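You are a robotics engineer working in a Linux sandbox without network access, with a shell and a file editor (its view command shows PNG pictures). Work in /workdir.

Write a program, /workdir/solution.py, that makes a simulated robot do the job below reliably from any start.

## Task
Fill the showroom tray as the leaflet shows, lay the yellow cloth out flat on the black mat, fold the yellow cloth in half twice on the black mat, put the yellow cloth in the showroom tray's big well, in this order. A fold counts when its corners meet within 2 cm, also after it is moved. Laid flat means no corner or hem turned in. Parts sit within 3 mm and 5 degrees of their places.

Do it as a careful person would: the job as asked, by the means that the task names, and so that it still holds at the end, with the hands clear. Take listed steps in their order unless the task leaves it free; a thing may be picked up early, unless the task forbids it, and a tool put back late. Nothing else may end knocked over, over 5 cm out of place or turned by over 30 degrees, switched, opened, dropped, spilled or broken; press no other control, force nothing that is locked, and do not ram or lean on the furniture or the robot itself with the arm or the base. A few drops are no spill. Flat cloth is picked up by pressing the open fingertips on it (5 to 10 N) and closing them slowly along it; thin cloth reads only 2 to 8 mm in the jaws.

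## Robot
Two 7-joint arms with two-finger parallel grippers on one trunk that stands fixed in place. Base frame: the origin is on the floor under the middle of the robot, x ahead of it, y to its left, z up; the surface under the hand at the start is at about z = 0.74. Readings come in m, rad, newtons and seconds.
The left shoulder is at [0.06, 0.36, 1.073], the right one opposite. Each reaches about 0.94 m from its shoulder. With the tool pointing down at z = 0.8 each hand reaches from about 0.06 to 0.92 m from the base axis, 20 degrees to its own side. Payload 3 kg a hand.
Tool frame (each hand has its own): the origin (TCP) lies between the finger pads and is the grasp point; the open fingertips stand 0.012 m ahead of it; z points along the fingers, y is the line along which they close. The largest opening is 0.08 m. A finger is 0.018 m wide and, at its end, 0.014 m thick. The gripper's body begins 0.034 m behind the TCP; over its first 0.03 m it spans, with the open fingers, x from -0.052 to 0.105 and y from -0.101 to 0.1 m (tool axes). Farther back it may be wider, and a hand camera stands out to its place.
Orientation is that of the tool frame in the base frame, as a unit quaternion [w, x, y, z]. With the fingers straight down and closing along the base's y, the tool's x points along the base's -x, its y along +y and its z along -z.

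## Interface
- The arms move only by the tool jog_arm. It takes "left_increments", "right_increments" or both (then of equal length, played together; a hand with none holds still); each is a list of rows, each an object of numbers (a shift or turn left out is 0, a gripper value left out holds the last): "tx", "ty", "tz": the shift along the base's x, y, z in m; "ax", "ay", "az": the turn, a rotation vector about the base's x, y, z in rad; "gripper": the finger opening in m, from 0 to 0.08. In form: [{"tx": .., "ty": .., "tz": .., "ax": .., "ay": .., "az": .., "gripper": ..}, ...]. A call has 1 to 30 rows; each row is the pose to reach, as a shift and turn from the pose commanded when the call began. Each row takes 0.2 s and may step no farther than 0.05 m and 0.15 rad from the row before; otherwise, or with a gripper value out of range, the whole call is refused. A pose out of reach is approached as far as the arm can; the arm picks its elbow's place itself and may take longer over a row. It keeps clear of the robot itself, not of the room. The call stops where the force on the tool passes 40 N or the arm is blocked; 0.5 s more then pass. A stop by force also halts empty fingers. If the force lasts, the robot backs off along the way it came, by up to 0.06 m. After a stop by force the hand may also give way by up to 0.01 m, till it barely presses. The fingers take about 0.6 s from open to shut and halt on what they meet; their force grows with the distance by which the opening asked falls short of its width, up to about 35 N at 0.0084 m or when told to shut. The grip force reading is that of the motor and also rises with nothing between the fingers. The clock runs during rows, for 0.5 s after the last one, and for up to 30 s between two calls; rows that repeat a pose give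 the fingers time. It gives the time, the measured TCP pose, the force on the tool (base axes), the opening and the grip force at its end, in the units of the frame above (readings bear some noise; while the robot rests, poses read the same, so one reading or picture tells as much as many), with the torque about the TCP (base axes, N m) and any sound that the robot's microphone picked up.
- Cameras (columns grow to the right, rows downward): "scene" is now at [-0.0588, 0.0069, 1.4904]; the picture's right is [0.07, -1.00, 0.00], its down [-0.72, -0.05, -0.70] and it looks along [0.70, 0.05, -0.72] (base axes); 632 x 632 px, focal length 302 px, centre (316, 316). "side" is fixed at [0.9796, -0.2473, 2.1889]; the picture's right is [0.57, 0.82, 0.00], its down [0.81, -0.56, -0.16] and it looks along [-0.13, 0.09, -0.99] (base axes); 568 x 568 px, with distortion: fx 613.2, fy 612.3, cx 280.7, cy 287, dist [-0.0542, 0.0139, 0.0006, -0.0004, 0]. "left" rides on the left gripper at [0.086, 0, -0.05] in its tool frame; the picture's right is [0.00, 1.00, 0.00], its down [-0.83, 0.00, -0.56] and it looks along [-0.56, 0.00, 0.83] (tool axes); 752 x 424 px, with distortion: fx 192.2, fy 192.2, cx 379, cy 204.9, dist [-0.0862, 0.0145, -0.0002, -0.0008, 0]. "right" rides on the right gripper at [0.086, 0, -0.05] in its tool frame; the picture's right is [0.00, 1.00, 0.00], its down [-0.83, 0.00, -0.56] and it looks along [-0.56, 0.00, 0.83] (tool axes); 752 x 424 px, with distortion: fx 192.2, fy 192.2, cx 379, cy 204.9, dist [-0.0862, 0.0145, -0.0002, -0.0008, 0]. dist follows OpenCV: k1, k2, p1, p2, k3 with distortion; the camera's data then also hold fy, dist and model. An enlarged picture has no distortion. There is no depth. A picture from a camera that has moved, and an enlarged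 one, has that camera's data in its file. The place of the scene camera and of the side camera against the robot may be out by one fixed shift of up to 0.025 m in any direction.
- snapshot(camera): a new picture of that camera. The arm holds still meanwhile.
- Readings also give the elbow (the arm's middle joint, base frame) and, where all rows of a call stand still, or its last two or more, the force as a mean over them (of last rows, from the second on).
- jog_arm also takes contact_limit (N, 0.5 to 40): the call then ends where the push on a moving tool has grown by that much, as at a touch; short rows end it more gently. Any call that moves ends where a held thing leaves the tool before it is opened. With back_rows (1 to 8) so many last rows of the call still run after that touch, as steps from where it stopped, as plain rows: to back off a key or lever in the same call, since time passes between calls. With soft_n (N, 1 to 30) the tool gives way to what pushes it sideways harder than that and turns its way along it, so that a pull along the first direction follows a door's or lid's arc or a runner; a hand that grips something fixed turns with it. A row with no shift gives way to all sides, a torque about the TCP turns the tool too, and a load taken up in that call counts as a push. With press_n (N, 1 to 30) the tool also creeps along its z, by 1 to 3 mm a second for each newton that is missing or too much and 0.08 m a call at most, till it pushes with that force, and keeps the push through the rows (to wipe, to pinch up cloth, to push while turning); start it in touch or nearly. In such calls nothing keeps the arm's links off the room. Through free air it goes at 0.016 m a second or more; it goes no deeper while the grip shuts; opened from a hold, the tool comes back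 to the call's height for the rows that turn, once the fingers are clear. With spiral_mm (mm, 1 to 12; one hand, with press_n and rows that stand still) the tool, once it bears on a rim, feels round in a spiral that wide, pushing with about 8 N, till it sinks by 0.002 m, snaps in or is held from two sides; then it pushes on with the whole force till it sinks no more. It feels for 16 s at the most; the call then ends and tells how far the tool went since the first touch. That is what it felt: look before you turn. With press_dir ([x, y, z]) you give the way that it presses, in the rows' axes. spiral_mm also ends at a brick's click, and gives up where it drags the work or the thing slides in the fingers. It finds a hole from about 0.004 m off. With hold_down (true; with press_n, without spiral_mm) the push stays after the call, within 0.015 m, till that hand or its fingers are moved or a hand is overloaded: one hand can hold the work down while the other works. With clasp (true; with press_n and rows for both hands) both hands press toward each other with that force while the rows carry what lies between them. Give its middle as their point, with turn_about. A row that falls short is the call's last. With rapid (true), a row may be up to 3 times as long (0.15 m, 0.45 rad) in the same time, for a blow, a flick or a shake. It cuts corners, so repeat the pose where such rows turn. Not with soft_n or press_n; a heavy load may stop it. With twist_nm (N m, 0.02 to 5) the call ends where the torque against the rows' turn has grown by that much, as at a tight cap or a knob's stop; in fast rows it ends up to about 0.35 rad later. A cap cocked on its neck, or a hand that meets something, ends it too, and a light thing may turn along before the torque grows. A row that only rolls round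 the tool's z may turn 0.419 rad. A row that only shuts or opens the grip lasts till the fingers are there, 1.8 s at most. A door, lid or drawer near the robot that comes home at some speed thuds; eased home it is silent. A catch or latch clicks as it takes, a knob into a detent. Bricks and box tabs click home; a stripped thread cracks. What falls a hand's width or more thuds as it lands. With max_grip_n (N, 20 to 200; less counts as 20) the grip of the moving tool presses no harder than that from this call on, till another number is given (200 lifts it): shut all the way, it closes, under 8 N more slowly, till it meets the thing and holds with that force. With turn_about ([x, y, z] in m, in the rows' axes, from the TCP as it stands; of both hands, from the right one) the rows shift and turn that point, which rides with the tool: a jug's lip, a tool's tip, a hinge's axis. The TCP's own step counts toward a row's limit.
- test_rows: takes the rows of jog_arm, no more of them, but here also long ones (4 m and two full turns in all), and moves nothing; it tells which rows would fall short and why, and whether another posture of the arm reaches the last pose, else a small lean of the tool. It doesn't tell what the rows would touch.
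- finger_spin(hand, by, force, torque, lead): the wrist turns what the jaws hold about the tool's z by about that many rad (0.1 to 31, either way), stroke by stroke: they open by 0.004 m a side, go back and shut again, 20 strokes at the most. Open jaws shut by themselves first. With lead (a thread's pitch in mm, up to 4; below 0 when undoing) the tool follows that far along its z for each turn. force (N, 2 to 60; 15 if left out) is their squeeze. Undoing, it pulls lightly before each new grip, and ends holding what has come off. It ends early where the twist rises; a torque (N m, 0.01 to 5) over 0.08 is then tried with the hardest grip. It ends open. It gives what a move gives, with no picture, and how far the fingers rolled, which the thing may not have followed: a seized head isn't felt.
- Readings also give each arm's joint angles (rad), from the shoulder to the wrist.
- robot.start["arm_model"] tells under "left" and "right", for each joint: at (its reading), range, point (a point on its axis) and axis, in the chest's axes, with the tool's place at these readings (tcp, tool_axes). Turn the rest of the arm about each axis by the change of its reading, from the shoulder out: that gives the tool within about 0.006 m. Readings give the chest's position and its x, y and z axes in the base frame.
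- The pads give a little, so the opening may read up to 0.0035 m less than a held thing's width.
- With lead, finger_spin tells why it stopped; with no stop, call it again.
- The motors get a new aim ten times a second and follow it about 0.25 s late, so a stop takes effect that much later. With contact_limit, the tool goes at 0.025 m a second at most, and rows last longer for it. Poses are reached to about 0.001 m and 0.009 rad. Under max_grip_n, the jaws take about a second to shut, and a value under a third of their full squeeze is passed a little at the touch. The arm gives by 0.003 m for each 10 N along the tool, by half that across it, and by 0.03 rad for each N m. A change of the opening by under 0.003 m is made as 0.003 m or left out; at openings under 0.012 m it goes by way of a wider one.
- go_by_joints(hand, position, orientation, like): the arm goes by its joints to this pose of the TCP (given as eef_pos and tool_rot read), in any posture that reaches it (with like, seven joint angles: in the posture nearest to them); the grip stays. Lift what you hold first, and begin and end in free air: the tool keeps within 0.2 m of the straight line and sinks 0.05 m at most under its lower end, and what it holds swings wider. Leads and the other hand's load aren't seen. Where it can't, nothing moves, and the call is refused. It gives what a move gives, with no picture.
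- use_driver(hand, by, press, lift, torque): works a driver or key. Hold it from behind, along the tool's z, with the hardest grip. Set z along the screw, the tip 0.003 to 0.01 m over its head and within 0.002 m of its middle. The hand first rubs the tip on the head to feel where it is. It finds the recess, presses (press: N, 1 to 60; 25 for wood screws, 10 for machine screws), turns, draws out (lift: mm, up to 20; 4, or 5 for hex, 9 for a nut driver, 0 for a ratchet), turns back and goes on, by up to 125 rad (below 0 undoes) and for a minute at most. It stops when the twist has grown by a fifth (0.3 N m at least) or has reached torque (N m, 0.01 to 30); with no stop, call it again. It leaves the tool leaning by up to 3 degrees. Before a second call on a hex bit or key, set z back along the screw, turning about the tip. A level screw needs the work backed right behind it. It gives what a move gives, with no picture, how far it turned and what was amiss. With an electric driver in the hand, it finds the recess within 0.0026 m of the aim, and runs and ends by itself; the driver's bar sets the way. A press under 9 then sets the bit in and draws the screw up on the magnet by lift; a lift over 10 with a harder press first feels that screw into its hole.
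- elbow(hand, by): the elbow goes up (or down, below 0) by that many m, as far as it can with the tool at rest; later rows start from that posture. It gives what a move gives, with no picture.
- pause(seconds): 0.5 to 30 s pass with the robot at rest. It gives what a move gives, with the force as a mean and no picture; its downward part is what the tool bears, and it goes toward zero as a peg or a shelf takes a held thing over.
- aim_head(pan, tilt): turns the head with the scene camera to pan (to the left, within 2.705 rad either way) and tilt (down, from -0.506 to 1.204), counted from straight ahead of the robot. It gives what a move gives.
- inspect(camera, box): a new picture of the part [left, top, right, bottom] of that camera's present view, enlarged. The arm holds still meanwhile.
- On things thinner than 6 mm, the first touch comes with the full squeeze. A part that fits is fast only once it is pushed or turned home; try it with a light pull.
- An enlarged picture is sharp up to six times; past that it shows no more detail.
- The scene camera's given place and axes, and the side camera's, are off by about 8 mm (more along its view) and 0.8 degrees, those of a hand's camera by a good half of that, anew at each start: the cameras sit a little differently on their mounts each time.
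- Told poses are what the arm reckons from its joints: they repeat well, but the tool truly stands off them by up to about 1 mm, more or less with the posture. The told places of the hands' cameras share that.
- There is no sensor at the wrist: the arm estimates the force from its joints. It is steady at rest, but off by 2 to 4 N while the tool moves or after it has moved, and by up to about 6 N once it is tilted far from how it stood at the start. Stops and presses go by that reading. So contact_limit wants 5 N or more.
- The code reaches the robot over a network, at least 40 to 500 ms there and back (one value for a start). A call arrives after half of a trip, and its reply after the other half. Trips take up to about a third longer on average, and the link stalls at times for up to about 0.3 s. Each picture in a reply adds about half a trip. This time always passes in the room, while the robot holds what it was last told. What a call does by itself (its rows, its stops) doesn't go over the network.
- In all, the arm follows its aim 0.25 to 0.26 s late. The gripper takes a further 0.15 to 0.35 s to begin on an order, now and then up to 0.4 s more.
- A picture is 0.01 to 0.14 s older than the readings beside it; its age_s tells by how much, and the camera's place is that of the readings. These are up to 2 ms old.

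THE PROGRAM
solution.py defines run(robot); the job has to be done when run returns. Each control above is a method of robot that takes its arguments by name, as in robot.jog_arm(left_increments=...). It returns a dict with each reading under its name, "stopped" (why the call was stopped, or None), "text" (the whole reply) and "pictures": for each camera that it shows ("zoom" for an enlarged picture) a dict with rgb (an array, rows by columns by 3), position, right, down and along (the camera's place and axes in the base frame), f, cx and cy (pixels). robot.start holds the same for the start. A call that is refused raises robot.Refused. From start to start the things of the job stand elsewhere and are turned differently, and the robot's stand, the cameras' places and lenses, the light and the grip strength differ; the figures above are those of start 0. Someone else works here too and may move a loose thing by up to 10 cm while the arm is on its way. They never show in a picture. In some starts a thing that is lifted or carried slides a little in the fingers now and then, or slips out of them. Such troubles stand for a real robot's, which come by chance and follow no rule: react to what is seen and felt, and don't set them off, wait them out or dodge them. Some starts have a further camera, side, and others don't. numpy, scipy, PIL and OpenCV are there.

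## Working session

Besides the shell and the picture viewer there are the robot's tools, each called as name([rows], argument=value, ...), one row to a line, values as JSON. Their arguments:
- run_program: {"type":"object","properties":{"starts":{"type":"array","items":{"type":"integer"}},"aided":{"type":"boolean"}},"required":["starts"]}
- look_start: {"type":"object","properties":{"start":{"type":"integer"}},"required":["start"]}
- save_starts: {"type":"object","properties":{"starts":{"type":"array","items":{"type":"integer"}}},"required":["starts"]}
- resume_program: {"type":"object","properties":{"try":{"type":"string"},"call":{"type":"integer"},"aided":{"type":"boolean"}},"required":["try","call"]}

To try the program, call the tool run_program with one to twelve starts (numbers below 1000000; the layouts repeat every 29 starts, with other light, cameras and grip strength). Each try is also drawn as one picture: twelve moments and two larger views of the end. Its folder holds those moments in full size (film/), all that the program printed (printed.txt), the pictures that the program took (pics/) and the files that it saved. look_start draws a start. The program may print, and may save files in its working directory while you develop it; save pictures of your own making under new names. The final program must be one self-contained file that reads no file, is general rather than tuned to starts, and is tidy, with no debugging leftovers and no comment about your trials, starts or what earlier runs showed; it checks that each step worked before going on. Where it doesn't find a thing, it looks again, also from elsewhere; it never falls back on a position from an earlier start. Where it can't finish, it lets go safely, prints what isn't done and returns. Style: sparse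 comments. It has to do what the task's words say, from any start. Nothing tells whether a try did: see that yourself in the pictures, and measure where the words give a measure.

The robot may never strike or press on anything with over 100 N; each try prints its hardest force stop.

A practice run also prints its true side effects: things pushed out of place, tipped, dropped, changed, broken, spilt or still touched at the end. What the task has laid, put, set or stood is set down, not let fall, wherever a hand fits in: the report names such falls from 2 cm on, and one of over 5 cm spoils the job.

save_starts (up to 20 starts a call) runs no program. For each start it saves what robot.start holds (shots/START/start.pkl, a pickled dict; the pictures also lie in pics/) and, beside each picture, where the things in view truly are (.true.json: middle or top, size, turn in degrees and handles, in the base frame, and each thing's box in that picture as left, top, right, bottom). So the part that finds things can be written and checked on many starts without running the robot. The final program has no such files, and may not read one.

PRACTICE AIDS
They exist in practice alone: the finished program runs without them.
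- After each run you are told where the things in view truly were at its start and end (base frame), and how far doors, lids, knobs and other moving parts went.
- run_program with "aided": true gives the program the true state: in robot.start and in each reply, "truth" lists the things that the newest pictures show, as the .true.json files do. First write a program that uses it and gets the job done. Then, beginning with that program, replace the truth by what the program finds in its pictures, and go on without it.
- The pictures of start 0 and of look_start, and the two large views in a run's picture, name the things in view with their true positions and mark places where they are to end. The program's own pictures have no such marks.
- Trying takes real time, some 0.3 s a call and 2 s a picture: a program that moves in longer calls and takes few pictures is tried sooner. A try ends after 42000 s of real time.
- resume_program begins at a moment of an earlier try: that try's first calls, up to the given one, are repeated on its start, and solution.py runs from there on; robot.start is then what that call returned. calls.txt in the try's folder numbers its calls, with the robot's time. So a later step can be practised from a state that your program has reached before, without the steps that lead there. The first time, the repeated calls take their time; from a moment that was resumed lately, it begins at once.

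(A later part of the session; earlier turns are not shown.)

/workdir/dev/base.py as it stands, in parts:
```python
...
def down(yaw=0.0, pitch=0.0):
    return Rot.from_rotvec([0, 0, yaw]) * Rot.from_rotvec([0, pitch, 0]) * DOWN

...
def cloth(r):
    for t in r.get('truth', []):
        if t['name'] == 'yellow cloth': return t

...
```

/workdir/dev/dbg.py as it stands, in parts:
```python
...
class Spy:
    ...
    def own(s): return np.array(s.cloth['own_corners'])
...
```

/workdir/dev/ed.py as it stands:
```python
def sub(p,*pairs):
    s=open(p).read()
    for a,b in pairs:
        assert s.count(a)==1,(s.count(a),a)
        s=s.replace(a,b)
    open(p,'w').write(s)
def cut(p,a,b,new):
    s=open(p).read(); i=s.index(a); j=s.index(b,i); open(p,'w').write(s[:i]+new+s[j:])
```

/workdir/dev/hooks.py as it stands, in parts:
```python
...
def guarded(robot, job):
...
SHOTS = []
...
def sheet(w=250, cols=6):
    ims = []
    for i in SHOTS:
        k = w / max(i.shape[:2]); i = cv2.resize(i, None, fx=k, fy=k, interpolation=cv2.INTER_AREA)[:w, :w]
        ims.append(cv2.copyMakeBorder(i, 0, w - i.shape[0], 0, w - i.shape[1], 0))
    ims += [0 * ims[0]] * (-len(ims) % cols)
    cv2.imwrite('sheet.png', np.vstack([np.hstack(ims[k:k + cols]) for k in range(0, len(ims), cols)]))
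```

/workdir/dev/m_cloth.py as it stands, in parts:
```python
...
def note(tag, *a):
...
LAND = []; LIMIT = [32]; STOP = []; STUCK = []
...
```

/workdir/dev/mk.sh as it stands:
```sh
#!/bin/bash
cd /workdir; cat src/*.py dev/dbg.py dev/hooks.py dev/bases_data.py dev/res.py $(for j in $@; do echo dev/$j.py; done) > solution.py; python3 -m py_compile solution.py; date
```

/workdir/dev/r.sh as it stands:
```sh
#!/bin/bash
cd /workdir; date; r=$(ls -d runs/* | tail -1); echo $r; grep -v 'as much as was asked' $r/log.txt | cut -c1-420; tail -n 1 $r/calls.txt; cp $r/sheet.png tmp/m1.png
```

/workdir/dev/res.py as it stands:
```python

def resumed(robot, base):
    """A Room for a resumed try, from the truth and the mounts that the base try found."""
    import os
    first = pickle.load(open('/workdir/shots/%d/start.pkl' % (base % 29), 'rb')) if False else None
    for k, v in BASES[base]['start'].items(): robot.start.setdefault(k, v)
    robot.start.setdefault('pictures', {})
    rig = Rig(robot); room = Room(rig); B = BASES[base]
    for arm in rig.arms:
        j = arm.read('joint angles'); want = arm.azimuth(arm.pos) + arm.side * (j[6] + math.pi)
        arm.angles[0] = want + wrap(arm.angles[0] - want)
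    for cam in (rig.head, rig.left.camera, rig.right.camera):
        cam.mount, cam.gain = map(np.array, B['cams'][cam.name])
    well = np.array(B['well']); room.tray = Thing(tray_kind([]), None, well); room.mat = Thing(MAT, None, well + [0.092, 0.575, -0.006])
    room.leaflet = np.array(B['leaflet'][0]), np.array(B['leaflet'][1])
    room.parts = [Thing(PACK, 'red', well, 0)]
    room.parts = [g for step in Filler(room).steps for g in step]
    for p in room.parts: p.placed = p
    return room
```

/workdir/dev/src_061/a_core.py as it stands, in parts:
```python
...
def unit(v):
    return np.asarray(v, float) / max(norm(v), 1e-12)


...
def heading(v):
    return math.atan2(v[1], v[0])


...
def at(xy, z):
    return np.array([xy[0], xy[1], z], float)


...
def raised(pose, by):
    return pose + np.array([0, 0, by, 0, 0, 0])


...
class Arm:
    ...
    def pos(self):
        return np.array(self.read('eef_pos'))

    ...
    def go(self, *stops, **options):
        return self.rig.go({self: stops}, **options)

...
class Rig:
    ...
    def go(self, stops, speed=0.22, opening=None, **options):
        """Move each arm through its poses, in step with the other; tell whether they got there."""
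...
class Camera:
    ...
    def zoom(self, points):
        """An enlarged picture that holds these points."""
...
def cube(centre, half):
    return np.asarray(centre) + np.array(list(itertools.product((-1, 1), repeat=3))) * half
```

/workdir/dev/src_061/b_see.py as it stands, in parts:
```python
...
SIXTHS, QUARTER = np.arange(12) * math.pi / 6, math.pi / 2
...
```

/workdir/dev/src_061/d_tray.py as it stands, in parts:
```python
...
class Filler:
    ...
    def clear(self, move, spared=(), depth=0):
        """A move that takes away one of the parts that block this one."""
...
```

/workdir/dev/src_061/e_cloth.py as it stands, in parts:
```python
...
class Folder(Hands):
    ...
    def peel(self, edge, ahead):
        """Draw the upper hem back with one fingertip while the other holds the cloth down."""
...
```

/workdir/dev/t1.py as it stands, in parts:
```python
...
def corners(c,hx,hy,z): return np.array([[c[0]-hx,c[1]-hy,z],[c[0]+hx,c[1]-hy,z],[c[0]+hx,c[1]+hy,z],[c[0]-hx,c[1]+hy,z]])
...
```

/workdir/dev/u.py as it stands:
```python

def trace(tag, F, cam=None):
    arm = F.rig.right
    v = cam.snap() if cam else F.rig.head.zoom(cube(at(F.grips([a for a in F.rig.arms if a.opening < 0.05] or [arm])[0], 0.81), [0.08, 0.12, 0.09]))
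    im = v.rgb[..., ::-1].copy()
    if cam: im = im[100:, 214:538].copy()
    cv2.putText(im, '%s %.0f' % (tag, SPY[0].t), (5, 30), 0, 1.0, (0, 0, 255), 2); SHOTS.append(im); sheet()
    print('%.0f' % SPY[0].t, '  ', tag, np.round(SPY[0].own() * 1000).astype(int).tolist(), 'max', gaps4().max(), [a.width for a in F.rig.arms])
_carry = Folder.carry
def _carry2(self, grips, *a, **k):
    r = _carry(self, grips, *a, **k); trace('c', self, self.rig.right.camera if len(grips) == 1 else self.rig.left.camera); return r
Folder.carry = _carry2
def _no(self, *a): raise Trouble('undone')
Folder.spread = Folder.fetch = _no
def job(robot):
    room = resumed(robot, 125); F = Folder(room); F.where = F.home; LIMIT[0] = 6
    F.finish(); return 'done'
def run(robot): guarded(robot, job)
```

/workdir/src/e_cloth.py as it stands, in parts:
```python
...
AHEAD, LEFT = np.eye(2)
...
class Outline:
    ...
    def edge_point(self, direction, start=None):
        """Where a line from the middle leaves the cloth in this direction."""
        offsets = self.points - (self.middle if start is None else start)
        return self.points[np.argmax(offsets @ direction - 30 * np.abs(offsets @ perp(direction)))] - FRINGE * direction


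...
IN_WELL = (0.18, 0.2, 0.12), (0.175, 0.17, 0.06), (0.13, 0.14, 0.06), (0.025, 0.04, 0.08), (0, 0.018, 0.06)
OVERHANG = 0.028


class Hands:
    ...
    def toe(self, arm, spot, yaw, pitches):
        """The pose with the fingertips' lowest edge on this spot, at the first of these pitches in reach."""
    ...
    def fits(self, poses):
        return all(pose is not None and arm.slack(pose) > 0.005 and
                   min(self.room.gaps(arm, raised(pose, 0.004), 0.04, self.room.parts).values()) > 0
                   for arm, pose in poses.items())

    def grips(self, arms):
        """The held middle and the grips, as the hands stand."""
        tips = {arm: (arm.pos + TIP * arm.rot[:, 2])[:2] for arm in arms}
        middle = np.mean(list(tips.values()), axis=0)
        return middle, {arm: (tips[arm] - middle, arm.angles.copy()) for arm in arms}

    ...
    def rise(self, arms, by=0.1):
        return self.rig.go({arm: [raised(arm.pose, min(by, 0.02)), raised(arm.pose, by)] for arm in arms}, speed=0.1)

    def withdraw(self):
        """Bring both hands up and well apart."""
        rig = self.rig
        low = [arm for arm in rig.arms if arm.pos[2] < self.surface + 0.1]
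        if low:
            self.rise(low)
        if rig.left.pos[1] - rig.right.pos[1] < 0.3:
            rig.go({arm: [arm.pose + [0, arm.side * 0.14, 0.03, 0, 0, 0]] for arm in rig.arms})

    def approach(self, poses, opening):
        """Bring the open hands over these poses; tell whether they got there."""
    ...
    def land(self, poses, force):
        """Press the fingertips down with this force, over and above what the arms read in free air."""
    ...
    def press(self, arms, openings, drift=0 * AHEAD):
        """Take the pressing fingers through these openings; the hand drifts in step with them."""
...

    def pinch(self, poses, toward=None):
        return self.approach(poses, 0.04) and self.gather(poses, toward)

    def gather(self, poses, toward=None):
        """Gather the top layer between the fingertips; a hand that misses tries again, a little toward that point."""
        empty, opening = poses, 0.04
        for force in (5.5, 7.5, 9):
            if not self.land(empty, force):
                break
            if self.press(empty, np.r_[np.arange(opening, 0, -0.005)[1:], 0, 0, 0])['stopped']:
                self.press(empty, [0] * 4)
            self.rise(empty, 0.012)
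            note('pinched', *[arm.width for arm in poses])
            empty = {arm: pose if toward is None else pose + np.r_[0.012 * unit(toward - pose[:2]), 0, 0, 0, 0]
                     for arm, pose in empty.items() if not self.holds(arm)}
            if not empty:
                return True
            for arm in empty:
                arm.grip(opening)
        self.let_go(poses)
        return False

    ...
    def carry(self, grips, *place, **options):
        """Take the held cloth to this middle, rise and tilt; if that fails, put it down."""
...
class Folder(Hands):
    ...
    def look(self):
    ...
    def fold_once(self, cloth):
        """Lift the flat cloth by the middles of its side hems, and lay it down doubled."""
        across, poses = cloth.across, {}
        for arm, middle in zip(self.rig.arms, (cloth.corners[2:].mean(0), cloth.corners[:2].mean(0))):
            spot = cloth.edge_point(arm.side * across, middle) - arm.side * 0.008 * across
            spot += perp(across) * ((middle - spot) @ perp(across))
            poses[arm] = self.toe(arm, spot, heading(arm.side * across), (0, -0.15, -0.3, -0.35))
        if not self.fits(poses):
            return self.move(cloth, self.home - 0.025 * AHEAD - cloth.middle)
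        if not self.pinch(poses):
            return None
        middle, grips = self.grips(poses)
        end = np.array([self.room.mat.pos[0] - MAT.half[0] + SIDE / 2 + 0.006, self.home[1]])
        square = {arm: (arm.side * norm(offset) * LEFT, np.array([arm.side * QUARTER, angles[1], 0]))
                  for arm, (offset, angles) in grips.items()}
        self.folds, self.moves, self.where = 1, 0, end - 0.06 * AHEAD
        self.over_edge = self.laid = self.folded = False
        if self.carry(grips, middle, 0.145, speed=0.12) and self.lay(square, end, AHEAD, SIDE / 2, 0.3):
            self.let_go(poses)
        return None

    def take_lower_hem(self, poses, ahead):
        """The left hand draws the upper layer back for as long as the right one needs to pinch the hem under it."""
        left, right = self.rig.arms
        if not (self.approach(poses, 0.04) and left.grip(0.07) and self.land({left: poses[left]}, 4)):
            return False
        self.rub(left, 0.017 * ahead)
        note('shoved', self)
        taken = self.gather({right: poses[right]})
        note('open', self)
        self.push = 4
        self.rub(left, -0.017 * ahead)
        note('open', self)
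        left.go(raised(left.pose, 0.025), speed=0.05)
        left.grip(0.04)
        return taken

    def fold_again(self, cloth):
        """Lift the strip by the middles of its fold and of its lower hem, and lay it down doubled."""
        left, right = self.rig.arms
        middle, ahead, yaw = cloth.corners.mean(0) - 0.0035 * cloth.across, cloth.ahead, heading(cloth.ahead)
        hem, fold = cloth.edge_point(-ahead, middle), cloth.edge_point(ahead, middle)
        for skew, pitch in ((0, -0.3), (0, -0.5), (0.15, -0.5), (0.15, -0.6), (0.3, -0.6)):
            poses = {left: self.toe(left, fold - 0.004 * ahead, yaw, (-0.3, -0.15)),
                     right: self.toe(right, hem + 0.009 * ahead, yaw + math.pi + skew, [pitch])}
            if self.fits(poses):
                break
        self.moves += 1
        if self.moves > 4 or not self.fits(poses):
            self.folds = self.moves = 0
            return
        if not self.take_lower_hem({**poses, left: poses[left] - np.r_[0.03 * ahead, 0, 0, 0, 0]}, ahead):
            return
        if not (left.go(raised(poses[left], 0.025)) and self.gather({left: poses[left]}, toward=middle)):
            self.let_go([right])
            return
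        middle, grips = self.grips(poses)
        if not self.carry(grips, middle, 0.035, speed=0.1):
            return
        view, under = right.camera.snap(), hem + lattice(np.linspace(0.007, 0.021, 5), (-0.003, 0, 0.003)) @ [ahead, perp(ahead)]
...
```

```bash
cd /workdir && dev/r.sh
```

```text
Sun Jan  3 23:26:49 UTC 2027
runs/065_start125
883 LOOK f0 105% at [700 209] sides [272 275 271 269] diag [387 382] dent 0 bulge 7 | open 0.98 gaps [271 274 268 272 386 381] top 0.748
883  > fold_once
    pinched 0.002 0.0022 | 7:8.3/0.1,5.5/0.6
910    c [[705, 348, 766], [703, 76, 762], [691, 72, 763], [697, 343, 763]] max 276 [0.002, 0.0022]
912    c [[529, 345, 766], [532, 73, 764], [529, 70, 768], [526, 341, 767]] max 275 [0.002, 0.0022]
915    c [[534, 346, 741], [534, 72, 741], [532, 70, 742], [532, 343, 742]] max 276 [0.002, 0.0022]
917    c [[569, 346, 743], [569, 72, 743], [568, 69, 745], [568, 343, 744]] max 277 [0.002, 0.0022]
932 LOOK f1 54% at [634 207] sides [137 277 137 279] diag [311 310] dent 4 bulge 8 | open 0.52 gaps [274   4 274   3 277 271] top 0.75 [[569, 346, 743], [569, 72, 743], [568, 69, 745], [568, 343, 744]]
932  > fold_again
   [944.0] left hand out of reach, approached as far as the arm can: row 4 (row 4: the arm would meet the other arm; short by 0.013 m and 0.0 rad)
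   [947.0] right hand out of reach, approached as far as the arm can: row 3 (row 3: the arm would meet the other arm; short by 0.013 m and 0.0 rad)
   [947.9] left hand out of reach, approached as far as the arm can: row 1 (row 1: the arm would meet the other arm; short by 0.013 m and 0.0 rad) | right hand out of reach, approached as far as the arm can: row 1 (row 1: the arm would meet the other arm; short by 0.013 m and 0.0 rad) | stopped in row 1 (left 
948 LOOK f1 53% at [632 206] sides [135 283 133 278] diag [313 310] dent 4 bulge 8 | open 0.52 gaps [274   4 274   3 277 271] top 0.75 [[569, 346, 743], [569, 72, 743], [568, 69, 745], [568, 343, 744]]
948  > fold_again
   [958.7] left hand out of reach, approached as far as the arm can: row 4 (row 4: the arm would meet the other arm; short by 0.008 m and 0.0 rad)
   [959.8] right hand out of reach, approached as far as the arm can: row 1 (row 1: the arm would meet the other arm; short by 0.004 m and 0.0 rad)
   [960.7] right hand out of reach, approached as far as the arm can: row 1 (row 1: the arm would meet the other arm; short by 0.034 m and 0.0 rad)
   [962.0] right hand out of reach, approached as far as the arm can: row 1 (row 1: the arm would meet the other arm; short by 0.004 m and 0.0 rad)
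   [962.9] left hand out of reach, approached as far as the arm can: row 1 (row 1: the arm would meet the other arm; short by 0.025 m and 0.0 rad) | right hand out of reach, approached as far as the arm can: row 1 (row 1: the arm would meet the other arm; short by 0.025 m and 0.0 rad) | stopped in row 1 (left 
   [964.5] right hand out of reach, approached as far as the arm can: row 2 (row 2: the arm would meet the other arm; short by 0.004 m and 0.0 rad)
   [965.3] left hand out of reach, approached as far as the arm can: row 1 (row 1: the arm would meet the other arm; short by 0.025 m and 0.0 rad) | right hand out of reach, approached as far as the arm can: row 1 (row 1: the arm would meet the other arm; short by 0.025 m and 0.0 rad) | stopped in row 1 (left 
965 LOOK f1 53% at [631 206] sides [136 282 136 277] diag [312 310] dent 5 bulge 6 | open 0.52 gaps [274   4 274   3 277 271] top 0.75 [[569, 346, 743], [569, 72, 743], [568, 69, 745], [568, 343, 744]]
965  > fold_again
   [977.1] left hand out of reach, approached as far as the arm can: row 4 (row 4: the arm would meet the other arm; short by 0.008 m and 0.0 rad)
   [978.8] right hand out of reach, approached as far as the arm can: row 1 (row 1: the arm would meet the other arm; short by 0.004 m and 0.0 rad)
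   [979.7] left hand out of reach, approached as far as the arm can: row 1 (row 1: the arm would meet the other arm; short by 0.021 m and 0.0 rad) | right hand out of reach, approached as far as the arm can: row 1 (row 1: the arm would meet the other arm; short by 0.033 m and 0.0 rad)
   [981.0] right hand out of reach, approached as far as the arm can: row 1 (row 1: the arm would meet the other arm; short by 0.004 m and 0.0 rad)
   [982.0] left hand out of reach, approached as far as the arm can: row 1 (row 1: the arm would meet the other arm; short by 0.009 m and 0.0 rad) | right hand out of reach, approached as far as the arm can: row 1 (row 1: the arm would meet the other arm; short by 0.034 m and 0.0 rad)
   [983.3] right hand out of reach, approached as far as the arm can: row 1 (row 1: the arm would meet the other arm; short by 0.004 m and 0.0 rad)
   [984.1] left hand out of reach, approached as far as the arm can: row 1 (row 1: the arm would meet the other arm; short by 0.025 m and 0.0 rad) | right hand out of reach, approached as far as the arm can: row 1 (row 1: the arm would meet the other arm; short by 0.025 m and 0.0 rad) | stopped in row 1 (left 
984 LOOK f1 53% at [632 205] sides [136 283 135 277] diag [311 310] dent 5 bulge 8 | open 0.52 gaps [274   4 274   3 277 271] top 0.75 [[569, 346, 743], [569, 72, 743], [568, 69, 745], [568, 343, 744]]
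984  > fold_again
   [985.5] right hand out of reach, approached as far as the arm can: row 1 (row 1: the arm would meet the other arm; short by 0.004 m and 0.0 rad)
   [986.4] left hand out of reach, approached as far as the arm can: row 1 (row 1: the arm would meet the other arm; short by 0.025 m and 0.0 rad) | right hand out of reach, approached as far as the arm can: row 1 (row 1: the arm would meet the other arm; short by 0.025 m and 0.0 rad) | stopped in row 1 (left 
996 LOOK f1 54% at [634 207] sides [137 276 139 278] diag [309 309] dent 5 bulge 8 | open 0.52 gaps [274   4 274   3 277 271] top 0.75 [[569, 346, 743], [569, 72, 743], [568, 69, 745], [568, 343, 744]]
Traceback (most recent call last):
  File "solution.py", line 2335, in guarded
    end = job(robot)
  File "solution.py", line 2432, in job
    F.finish(); return 'done'
    ~~~~~~~~^^
  File "solution.py", line 2189, in finish
    cloth = self.look()
  File "solution.py", line 1909, in look
    note('look', cloth, self)
    ~~~~^^^^^^^^^^^^^^^^^^^^^
  File "solution.py", line 2395, in note
    if len(STUCK) >= LIMIT[0]: raise Trouble('limit')
                               ^^^^^^^^^^^^^^^^^^^^^^
<run_path>.Trouble: limit
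522 995.7 s inspect
```

View /workdir/tmp/m1.png

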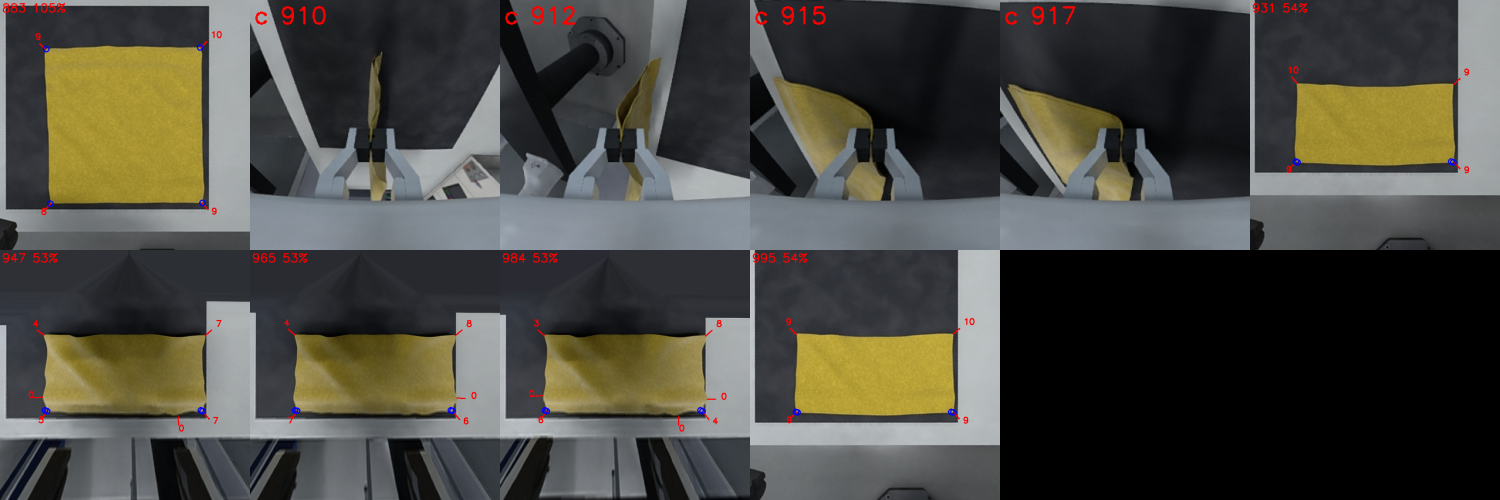

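```bash
cd /workdir && cat > /tmp/e4.py <<'EOF'
import sys; sys.path.insert(0,'dev')
from ed import *
p='src/e_cloth.py'
sub(p,
("((0, -0.3), (0, -0.5), (0.15, -0.5), (0.15, -0.6), (0.3, -0.6))","((0, -0.5), (0, -0.6), (0.15, -0.6), (0.3, -0.6))"),
("np.r_[0.03 * ahead, 0, 0, 0, 0]}","np.r_[0.013 * ahead, 0, 0, 0, 0]}"),
("""        if rig.left.pos[1] - rig.right.pos[1] < 0.3:
            rig.go({arm: [arm.pose + [0, arm.side * 0.14, 0.03, 0, 0, 0]] for arm in rig.arms})
""","""        line = (rig.left.pos - rig.right.pos)[:2]
        if line[1] < 0.3:
            rig.go({arm: [arm.pose + np.r_[arm.side * (0.02 * unit(line) + aside * LEFT), aside / 5, 0, 0, 0] for aside in (0, 0.12)]
                    for arm in rig.arms})
"""))
EOF
python3 /tmp/e4.py; dev/mk.sh m_cloth u
```

```text
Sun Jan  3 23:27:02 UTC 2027
```

resume_program(try="048_start125", call=450, aided=true)

```text
start 125: the program ran to its end; ended at 1126 s after 137 calls; force stops 1, the hardest at 40 N; side effects: none; picture: runs/066_start125/film.png
truly, at the start (base frame, m): small cleaner bottle middle [0.73, -0.048, 0.78], turned -48.0 degrees; round watch charger middle [0.648, -0.053, 0.746], turned 93.0 degrees; green watch head middle [0.708, -0.19, 0.745], turned -86.0 degrees; green strap pack middle [0.847, -0.052, 0.772], turned -18.0 degrees; round watch charger middle [0.608, -0.191, 0.746], turned 22.0 degrees; purple watch head middle [0.811, -0.186, 0.745], turned 3.0 degrees; purple strap pack middle [0.695, 0.028, 0.772], turned -106.0 degrees; round watch charger middle [0.636, -0.11, 0.746], turned 170.0 degrees; orange watch head middle [0.758, -0.118, 0.745], turned -154.0 degrees; orange strap pack middle [0.759, -0.207, 0.772], turned -94.0 degrees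; round watch charger middle [0.572, -0.1, 0.746], turned 0.0 degrees; red watch head middle [0.854, -0.114, 0.745], turned 129.0 degrees; red strap pack middle [0.594, 0.017, 0.772], turned -64.0 degrees; yellow cloth middle [0.724, 0.243, 0.76], its own corners [[0.724, 0.34, 0.743], [0.71, 0.249, 0.743], [0.711, 0.106, 0.743], [0.654, 0.266, 0.744]], 28% lying open; black mat top [0.73, 0.24, 0.742], turned -90.0 degrees; showroom tray's big well top [0.638, -0.335, 0.748], turned -90.0 degrees
truly, at the end (base frame, m): small cleaner bottle middle [0.848, -0.475, 0.788], turned -48.0 degrees; round watch charger middle [0.848, -0.425, 0.754], turned 3.0 degrees; green watch head middle [0.77, -0.282, 0.753], turned -90.0 degrees; green strap pack middle [0.574, -0.469, 0.78], turned -90.0 degrees; round watch charger middle [0.848, -0.275, 0.754], turned 22.0 degrees; purple watch head middle [0.77, -0.345, 0.753], turned -90.0 degrees; purple strap pack middle [0.618, -0.47, 0.78], turned -90.0 degrees; round watch charger middle [0.848, -0.375, 0.754], turned -85.0 degrees; orange watch head middle [0.77, -0.406, 0.753], turned -90.0 degrees; orange strap pack middle [0.662, -0.471, 0.78], turned -90.0 degrees; round watch charger middle [0.849, -0.324, 0.754], turned 30.0 degrees; red watch head middle [0.77, -0.467, 0.753], turned -91.0 degrees; red strap pack middle [0.706, -0.471, 0.78], turned -90.0 degrees; yellow cloth middle [0.663, 0.208, 0.744], its own corners [[0.602, 0.342, 0.743], [0.591, 0.09, 0.743], [0.596, 0.073, 0.743], [0.602, 0.339, 0.744]], 50% lying open; black mat top [0.73, 0.24, 0.742], turned -90.0 degrees; showroom tray's big well top [0.638, -0.335, 0.748], turned -90.0 degrees
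Trouble('limit')
```

```bash
cd /workdir && dev/r.sh
```

```text
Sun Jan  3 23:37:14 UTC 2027
runs/066_start125
883 LOOK f0 105% at [700 209] sides [272 275 271 269] diag [387 382] dent 0 bulge 7 | open 0.98 gaps [271 274 268 272 386 381] top 0.748
883  > fold_once
    pinched 0.002 0.002 | 8:8.8/0.1,6.0/0.7
906    c [[704, 347, 764], [714, 76, 763], [700, 72, 763], [701, 342, 763]] max 275 [0.002, 0.002]
908    c [[532, 344, 767], [539, 75, 765], [524, 71, 768], [523, 341, 768]] max 273 [0.002, 0.002]
912    c [[533, 346, 741], [533, 72, 741], [531, 68, 742], [532, 342, 742]] max 278 [0.002, 0.002]
913    c [[569, 345, 743], [571, 71, 743], [570, 67, 745], [568, 341, 744]] max 278 [0.002, 0.002]
928 LOOK f1 54% at [635 206] sides [139 275 139 278] diag [310 308] dent 4 bulge 7 | open 0.52 gaps [274   4 274   4 278 270] top 0.75 [[569, 345, 743], [571, 71, 743], [570, 67, 744], [568, 341, 744]]
928  > fold_again
944    shoved [[580, 342, 743], [580, 74, 743], [584, 73, 745], [580, 337, 744]] max 269 [0.0698, 0.04]
    pinched 0.0 | 4:5.2/0.2 7:5.1/-0.5
    pinched 0.0 | 10:6.9/-0.8 10:8.8/-0.8
    pinched 0.0 | 9:9.2/-0.7
   [977.6] right hand out of reach, approached as far as the arm can: row 3 (row 3: the arm would meet the other arm; short by 0.009 m and 0.0 rad)
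978    open [[580, 342, 743], [580, 74, 743], [584, 73, 745], [580, 337, 744]] max 269 [0.0698, 0.08]
979    open [[579, 344, 743], [579, 73, 743], [582, 67, 744], [579, 340, 744]] max 277 [0.0698, 0.08]
992 LOOK f1 53% at [644 205] sides [134 271 135 277] diag [306 305] dent 4 bulge 7 | open 0.5 gaps [271   7 273   4 277 267] top 0.752 [[579, 344, 743], [579, 73, 743], [582, 67, 744], [579, 340, 744]]
992  > fold_again
1008    shoved [[591, 344, 743], [586, 76, 743], [590, 72, 744], [591, 340, 744]] max 272 [0.0698, 0.04]
   [1016.3] stopped in row 8 (right hand): the force on the tool passed its limit at 40 N (the readings are from after the stop); the commanded pose is now the measured one
    pinched 0.0 | 4:4.4/0.2 8:6.1/0.2
   [1028.0] stopped in row 2 (right hand): the held thing left the tool; the commanded pose is now the measured one
    pinched 0.0 | 9:9.1/-0.9
    pinched 0.0 | 10:11.6/-0.8
1044    open [[592, 344, 743], [578, 94, 743], [582, 87, 744], [592, 340, 744]] max 257 [0.0698, 0.08]
   [1046.1] left hand out of reach, approached as far as the arm can: row 2 (row 2: the arm would meet the robot's body; short by 0.001 m and 0.0 rad)
1046    open [[592, 344, 743], [578, 94, 743], [581, 78, 743], [592, 342, 744]] max 266 [0.0698, 0.08]
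1059 LOOK f1 53% at [655 207] sides [134 273 138 267] diag [303 301] dent 0 bulge 7 | open 0.49 gaps [250  16 264   2 266 248] top 0.754 [[592, 344, 743], [578, 94, 743], [581, 78, 743], [592, 342, 744]]
1059  > fold_again
1075    shoved [[602, 342, 743], [591, 91, 743], [596, 76, 744], [602, 340, 744]] max 266 [0.0698, 0.04]
    pinched 0.0 | 4:5.9/0.1 6:4.9/-0.7
   [1093.7] stopped in row 2 (right hand): the held thing left the tool; the commanded pose is now the measured one
    pinched 0.0 | 9:6.4/-0.7
    pinched 0.0 | 10:8.9/-0.8
   [1109.7] right hand out of reach, approached as far as the arm can: row 6 (row 6: the arm would meet the other arm; short by 0.009 m and 0.0 rad)
1110    open [[602, 342, 743], [591, 90, 743], [597, 75, 744], [602, 339, 744]] max 267 [0.0698, 0.08]
   [1111.7] left hand out of reach, approached as far as the arm can: row 2 (row 2: the arm would meet the robot's body; short by 0.003 m and 0.0 rad)
1112    open [[602, 342, 743], [591, 90, 743], [596, 73, 743], [602, 339, 744]] max 269 [0.0698, 0.08]
1124 LOOK f1 53% at [667 205] sides [132 275 135 270] diag [304 303] dent 0 bulge 7 | open 0.5 gaps [252  18 266   3 269 249] top 0.752 [[602, 342, 743], [591, 90, 743], [596, 73, 743], [602, 339, 744]]
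1124  > fold_again
1126 LOOK f0 54% at [667 205] sides [131 277 134 272] diag [305 305] dent 0 bulge 8 | open 0.5 gaps [252  18 266   3 269 249] top 0.752
Traceback (most recent call last):
  File "solution.py", line 2337, in guarded
    end = job(robot)
  File "solution.py", line 2434, in job
    F.finish(); return 'done'
    ~~~~~~~~^^
  File "solution.py", line 2191, in finish
    cloth = self.look()
  File "solution.py", line 1911, in look
    note('look', cloth, self)
    ~~~~^^^^^^^^^^^^^^^^^^^^^
  File "solution.py", line 2397, in note
    if len(STUCK) >= LIMIT[0]: raise Trouble('limit')
                               ^^^^^^^^^^^^^^^^^^^^^^
<run_path>.Trouble: limit
587 1126.2 s inspect
```

View /workdir/tmp/m1.png

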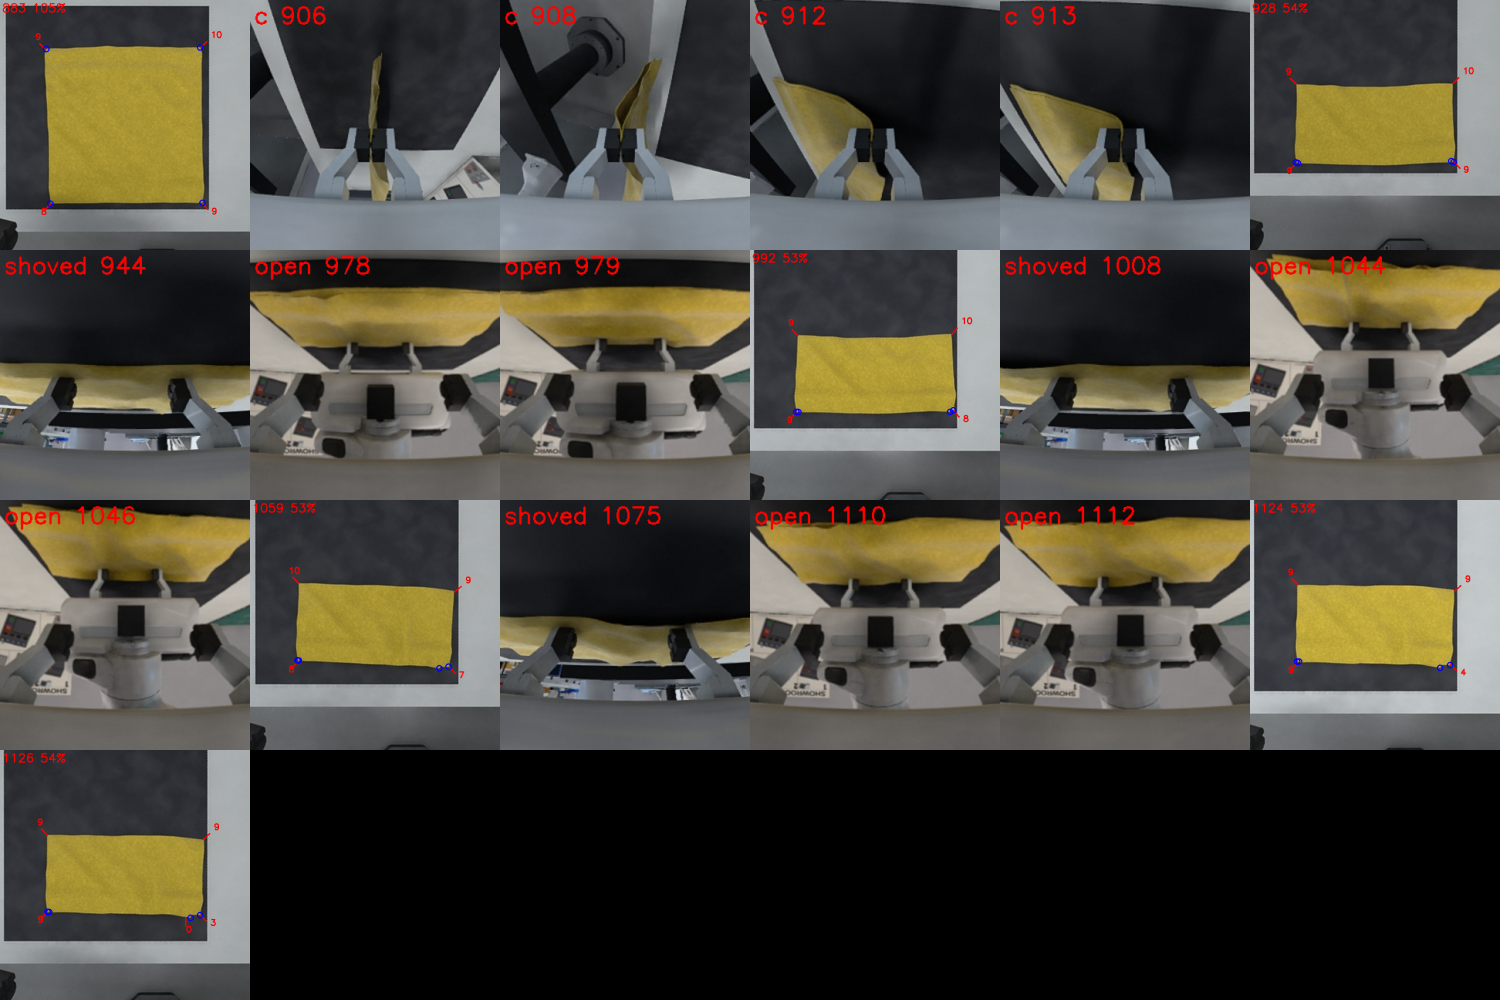

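```bash
cd /workdir && cat > dev/u2.py <<'EOF'

def close(tag, cam, c, half):
    v = cam.zoom(cube(c, half)); im = v.rgb[..., ::-1].copy()
    cv2.putText(im, '%s %.0f' % (tag, SPY[0].t), (5, 30), 0, 1.0, (0, 0, 255), 2); SHOTS.append(im); sheet(500, 3)
def job(robot):
    room = resumed(robot, 125); F = Folder(room); F.where = F.home; L, R = F.rig.arms; LIMIT[0] = 20
    F.fold_once(F.look()); cloth = F.look(); SHOTS.clear(); ahead = cloth.ahead; middle = cloth.corners.mean(0)
    hem = cloth.edge_point(-ahead, middle); c = at(hem + 0.015 * ahead, 0.745)
    for inside, opening, draw, force in ((0.010, 0.052, 0.011, 5.5), (0.018, 0.052, 0.018, 3), (0.025, 0.052, 0.024, 3)):
        poses = {L: F.toe(L, hem + (inside + 0.007 + opening / 2) * ahead, heading(ahead) + QUARTER, (0,))}
        assert F.approach(poses, opening) and F.land(poses, force); print(LAND)
        F.press(poses, np.r_[np.linspace(opening, opening - draw, 5)[1:], [opening - draw] * 2], -ahead / 2)
        close('drawn', L.camera, c, [0.04, 0.02, 0.01])
        F.rise(poses, 0.02); close('off', L.camera, c, [0.04, 0.02, 0.01])
        F.approach({R: F.toe(R, hem + 0.01 * ahead, math.pi, [-0.3])}, 0.08); R.go(raised(R.pose, -0.035))
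        close('front', R.camera, c, [0.02, 0.07, 0.01]); print(np.round(SPY[0].own() * 1000).astype(int).tolist())
def run(robot): guarded(robot, job)
EOF
dev/mk.sh m_cloth u2
```

```text
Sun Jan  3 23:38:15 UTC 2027
```

resume_program(try="048_start125", call=450, aided=true)

```text
start 125: the program ran to its end; ended at 1019 s after 68 calls; force stops 0; side effects: none; picture: runs/067_start125/film.png
truly, at the start (base frame, m): small cleaner bottle middle [0.73, -0.048, 0.78], turned -48.0 degrees; round watch charger middle [0.648, -0.053, 0.746], turned 93.0 degrees; green watch head middle [0.708, -0.19, 0.745], turned -86.0 degrees; green strap pack middle [0.847, -0.052, 0.772], turned -18.0 degrees; round watch charger middle [0.608, -0.191, 0.746], turned 22.0 degrees; purple watch head middle [0.811, -0.186, 0.745], turned 3.0 degrees; purple strap pack middle [0.695, 0.028, 0.772], turned -106.0 degrees; round watch charger middle [0.636, -0.11, 0.746], turned 170.0 degrees; orange watch head middle [0.758, -0.118, 0.745], turned -154.0 degrees; orange strap pack middle [0.759, -0.207, 0.772], turned -94.0 degrees; round watch charger middle [0.572, -0.1, 0.746], turned 0.0 degrees; red watch head middle [0.854, -0.114, 0.745], turned 129.0 degrees; red strap pack middle [0.594, 0.017, 0.772], turned -64.0 degrees; yellow cloth middle [0.724, 0.243, 0.76], its own corners [[0.724, 0.34, 0.743], [0.71, 0.249, 0.743], [0.711, 0.106, 0.743], [0.654, 0.266, 0.744]], 28% lying open; black mat top [0.73, 0.24, 0.742], turned -90.0 degrees; showroom tray's big well top [0.638, -0.335, 0.748], turned -90.0 degrees
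truly, at the end (base frame, m): small cleaner bottle middle [0.848, -0.475, 0.788], turned -48.0 degrees; round watch charger middle [0.848, -0.425, 0.754], turned 3.0 degrees; green watch head middle [0.77, -0.282, 0.753], turned -90.0 degrees; green strap pack middle [0.574, -0.469, 0.78], turned -90.0 degrees; round watch charger middle [0.848, -0.275, 0.754], turned 22.0 degrees; purple watch head middle [0.77, -0.345, 0.753], turned -90.0 degrees; purple strap pack middle [0.618, -0.47, 0.78], turned -90.0 degrees; round watch charger middle [0.848, -0.375, 0.754], turned -85.0 degrees; orange watch head middle [0.77, -0.406, 0.753], turned -90.0 degrees; orange strap pack middle [0.662, -0.471, 0.78], turned -90.0 degrees; round watch charger middle [0.849, -0.324, 0.754], turned 30.0 degrees; red watch head middle [0.77, -0.467, 0.753], turned -91.0 degrees; red strap pack middle [0.706, -0.471, 0.78], turned -90.0 degrees; yellow cloth middle [0.636, 0.207, 0.745], its own corners [[0.569, 0.344, 0.743], [0.57, 0.072, 0.743], [0.571, 0.078, 0.745], [0.57, 0.328, 0.744]], 50% lying open; black mat top [0.73, 0.24, 0.742], turned -90.0 degrees; showroom tray's big well top [0.638, -0.335, 0.748], turned -90.0 degrees
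None
```

```bash
cd /workdir && dev/r.sh
```

```text
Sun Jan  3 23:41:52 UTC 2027
runs/067_start125
883 LOOK f0 105% at [700 209] sides [274 273 272 269] diag [387 382] dent 0 bulge 6 | open 0.98 gaps [271 274 268 272 386 381] top 0.748
883  > fold_once
    pinched 0.0022 0.002 | 7:8.6/0.0,4.8/0.4
933 LOOK f1 54% at [635 206] sides [137 276 138 280] diag [312 308] dent 4 bulge 8 | open 0.52 gaps [273   5 275   3 278 270] top 0.75 [[569, 344, 743], [570, 71, 743], [570, 66, 745], [568, 341, 744]]
['6:4.9/0.5']
[[569, 344, 743], [570, 72, 743], [571, 68, 744], [568, 339, 744]]
['6:4.9/0.5', '3:4.2/0.6']
[[569, 344, 743], [570, 72, 743], [571, 72, 744], [569, 335, 744]]
['6:4.9/0.5', '3:4.2/0.6', '3:5.2/0.4']
[[569, 344, 743], [570, 72, 743], [571, 78, 745], [570, 328, 744]]
518 1019.2 s inspect
```

View /workdir/tmp/m1.png

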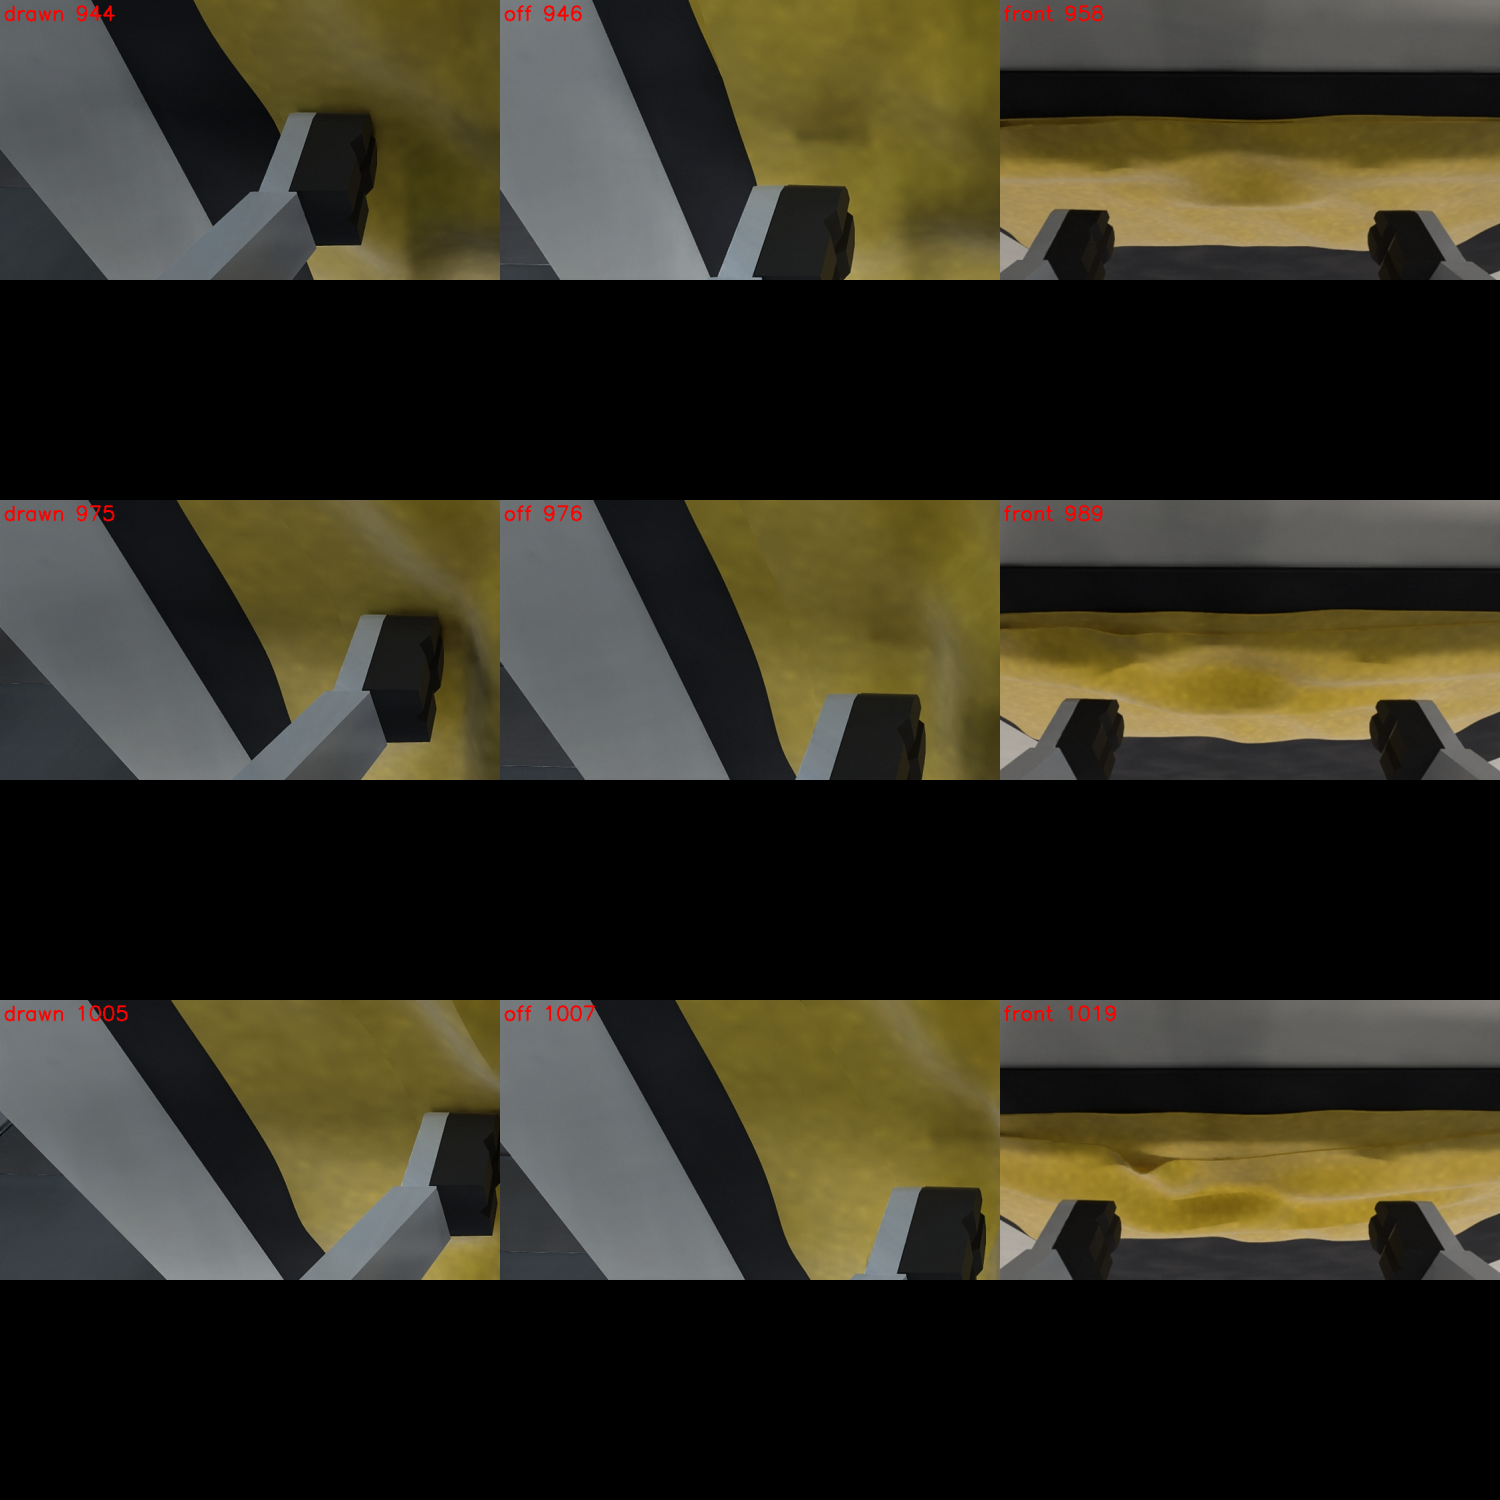

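```bash
cd /workdir && cat > /tmp/e5.py <<'EOF'
import sys; sys.path.insert(0,'dev')
from ed import *
p='src/e_cloth.py'
cut(p,"    def take_lower_hem(","        middle, grips = self.grips(poses)\n        if not self.carry(grips, middle, 0.035",'''    def peel(self, cloth, middle):
        """Lay the strip's lower hem bare: one fingertip draws the upper one back while the other holds the cloth down."""
        arm, ahead, bare = self.rig.left, cloth.ahead, 0
        for _ in range(3):
            hem, draw = cloth.edge_point(-ahead, middle), 0.012 - bare + SPRING
            poses = {arm: self.toe(arm, hem + (0.043 + bare) * ahead, heading(ahead) + QUARTER, (0,))}
            if bare > 0.008 or not (self.fits(poses) and self.approach(poses, 0.052) and self.land(poses, 4.5)):
                break
            self.press(poses, 0.052 - draw * np.array([0.25, 0.5, 0.75, 1, 1, 1]), -ahead / 2)
            cloth = self.look()
            bare = max(0, 0.012 - (cloth.edge_point(-ahead, middle) - hem) @ ahead)
            note('bare', round(bare * 1000, 1))
        return cloth

    def fold_again(self, cloth):
        """Lift the strip by the middles of its fold and of its lower hem, and lay it down doubled."""
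        left, right = self.rig.arms
        middle, ahead, yaw = cloth.corners.mean(0) - 0.0035 * cloth.across, cloth.ahead, heading(cloth.ahead)
        cloth = self.peel(cloth, middle)
        hem, fold = cloth.edge_point(-ahead, middle), cloth.edge_point(ahead, middle)
        for skew, pitch in ((0, -0.3), (0, -0.5), (0, -0.6), (0.15, -0.6), (0.3, -0.6)):
            poses = {left: self.toe(left, fold - 0.004 * ahead, yaw, (-0.3, -0.15)),
                     right: self.toe(right, hem + (0.003 + 0.02 * skew) * ahead, yaw + math.pi + skew, [pitch])}
            if self.fits(poses):
                break
        self.moves += 1
        if self.moves > 3 or not self.fits(poses):
            self.folds = self.moves = 0
        if not (self.folds and self.pinch(poses)):
            return
''')
sub(p,("OVERHANG = 0.028\n","OVERHANG = 0.028  # of the packet over the table's edge\nSPRING = 0.006  # by which a hem that was drawn back returns\n"))
cut(p,"    def pinch(","        for force in (5.5",'''    def pinch(self, poses, toward=None):
        """Gather the top layer between the fingertips; a hand that misses tries again, a little toward that point."""
        empty, opening = poses, 0.04
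        if not self.approach(poses, opening):
            return False
''')
EOF
python3 /tmp/e5.py; sed -i 's/LIMIT\[0\] = 6/LIMIT[0] = 7/' dev/u.py; dev/mk.sh m_cloth u
```

```text
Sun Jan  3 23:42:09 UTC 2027
```

resume_program(try="048_start125", call=450, aided=true)

```text
start 125: the program ran to its end; ended at 1035 s after 72 calls; force stops 0; side effects: none; picture: runs/068_start125/film.png
truly, at the start (base frame, m): small cleaner bottle middle [0.73, -0.048, 0.78], turned -48.0 degrees; round watch charger middle [0.648, -0.053, 0.746], turned 93.0 degrees; green watch head middle [0.708, -0.19, 0.745], turned -86.0 degrees; green strap pack middle [0.847, -0.052, 0.772], turned -18.0 degrees; round watch charger middle [0.608, -0.191, 0.746], turned 22.0 degrees; purple watch head middle [0.811, -0.186, 0.745], turned 3.0 degrees; purple strap pack middle [0.695, 0.028, 0.772], turned -106.0 degrees; round watch charger middle [0.636, -0.11, 0.746], turned 170.0 degrees; orange watch head middle [0.758, -0.118, 0.745], turned -154.0 degrees; orange strap pack middle [0.759, -0.207, 0.772], turned -94.0 degrees; round watch charger middle [0.572, -0.1, 0.746], turned 0.0 degrees; red watch head middle [0.854, -0.114, 0.745], turned 129.0 degrees; red strap pack middle [0.594, 0.017, 0.772], turned -64.0 degrees; yellow cloth middle [0.724, 0.243, 0.76], its own corners [[0.724, 0.34, 0.743], [0.71, 0.249, 0.743], [0.711, 0.106, 0.743], [0.654, 0.266, 0.744]], 28% lying open; black mat top [0.73, 0.24, 0.742], turned -90.0 degrees; showroom tray's big well top [0.638, -0.335, 0.748], turned -90.0 degrees
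truly, at the end (base frame, m): small cleaner bottle middle [0.848, -0.475, 0.788], turned -48.0 degrees; round watch charger middle [0.848, -0.425, 0.754], turned 3.0 degrees; green watch head middle [0.77, -0.282, 0.753], turned -90.0 degrees; green strap pack middle [0.574, -0.469, 0.78], turned -90.0 degrees; round watch charger middle [0.848, -0.275, 0.754], turned 22.0 degrees; purple watch head middle [0.77, -0.345, 0.753], turned -90.0 degrees; purple strap pack middle [0.618, -0.47, 0.78], turned -90.0 degrees; round watch charger middle [0.848, -0.375, 0.754], turned -85.0 degrees; orange watch head middle [0.77, -0.406, 0.753], turned -90.0 degrees; orange strap pack middle [0.662, -0.471, 0.78], turned -90.0 degrees; round watch charger middle [0.849, -0.324, 0.754], turned 30.0 degrees; red watch head middle [0.77, -0.467, 0.753], turned -91.0 degrees; red strap pack middle [0.706, -0.471, 0.78], turned -90.0 degrees; yellow cloth middle [0.714, 0.085, 0.752], its own corners [[0.826, 0.136, 0.743], [0.752, 0.08, 0.742], [0.63, 0.072, 0.743], [0.68, 0.102, 0.743]], 36% lying open; black mat top [0.73, 0.24, 0.742], turned -90.0 degrees; showroom tray's big well top [0.638, -0.335, 0.748], turned -90.0 degrees
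Trouble('undone')
```

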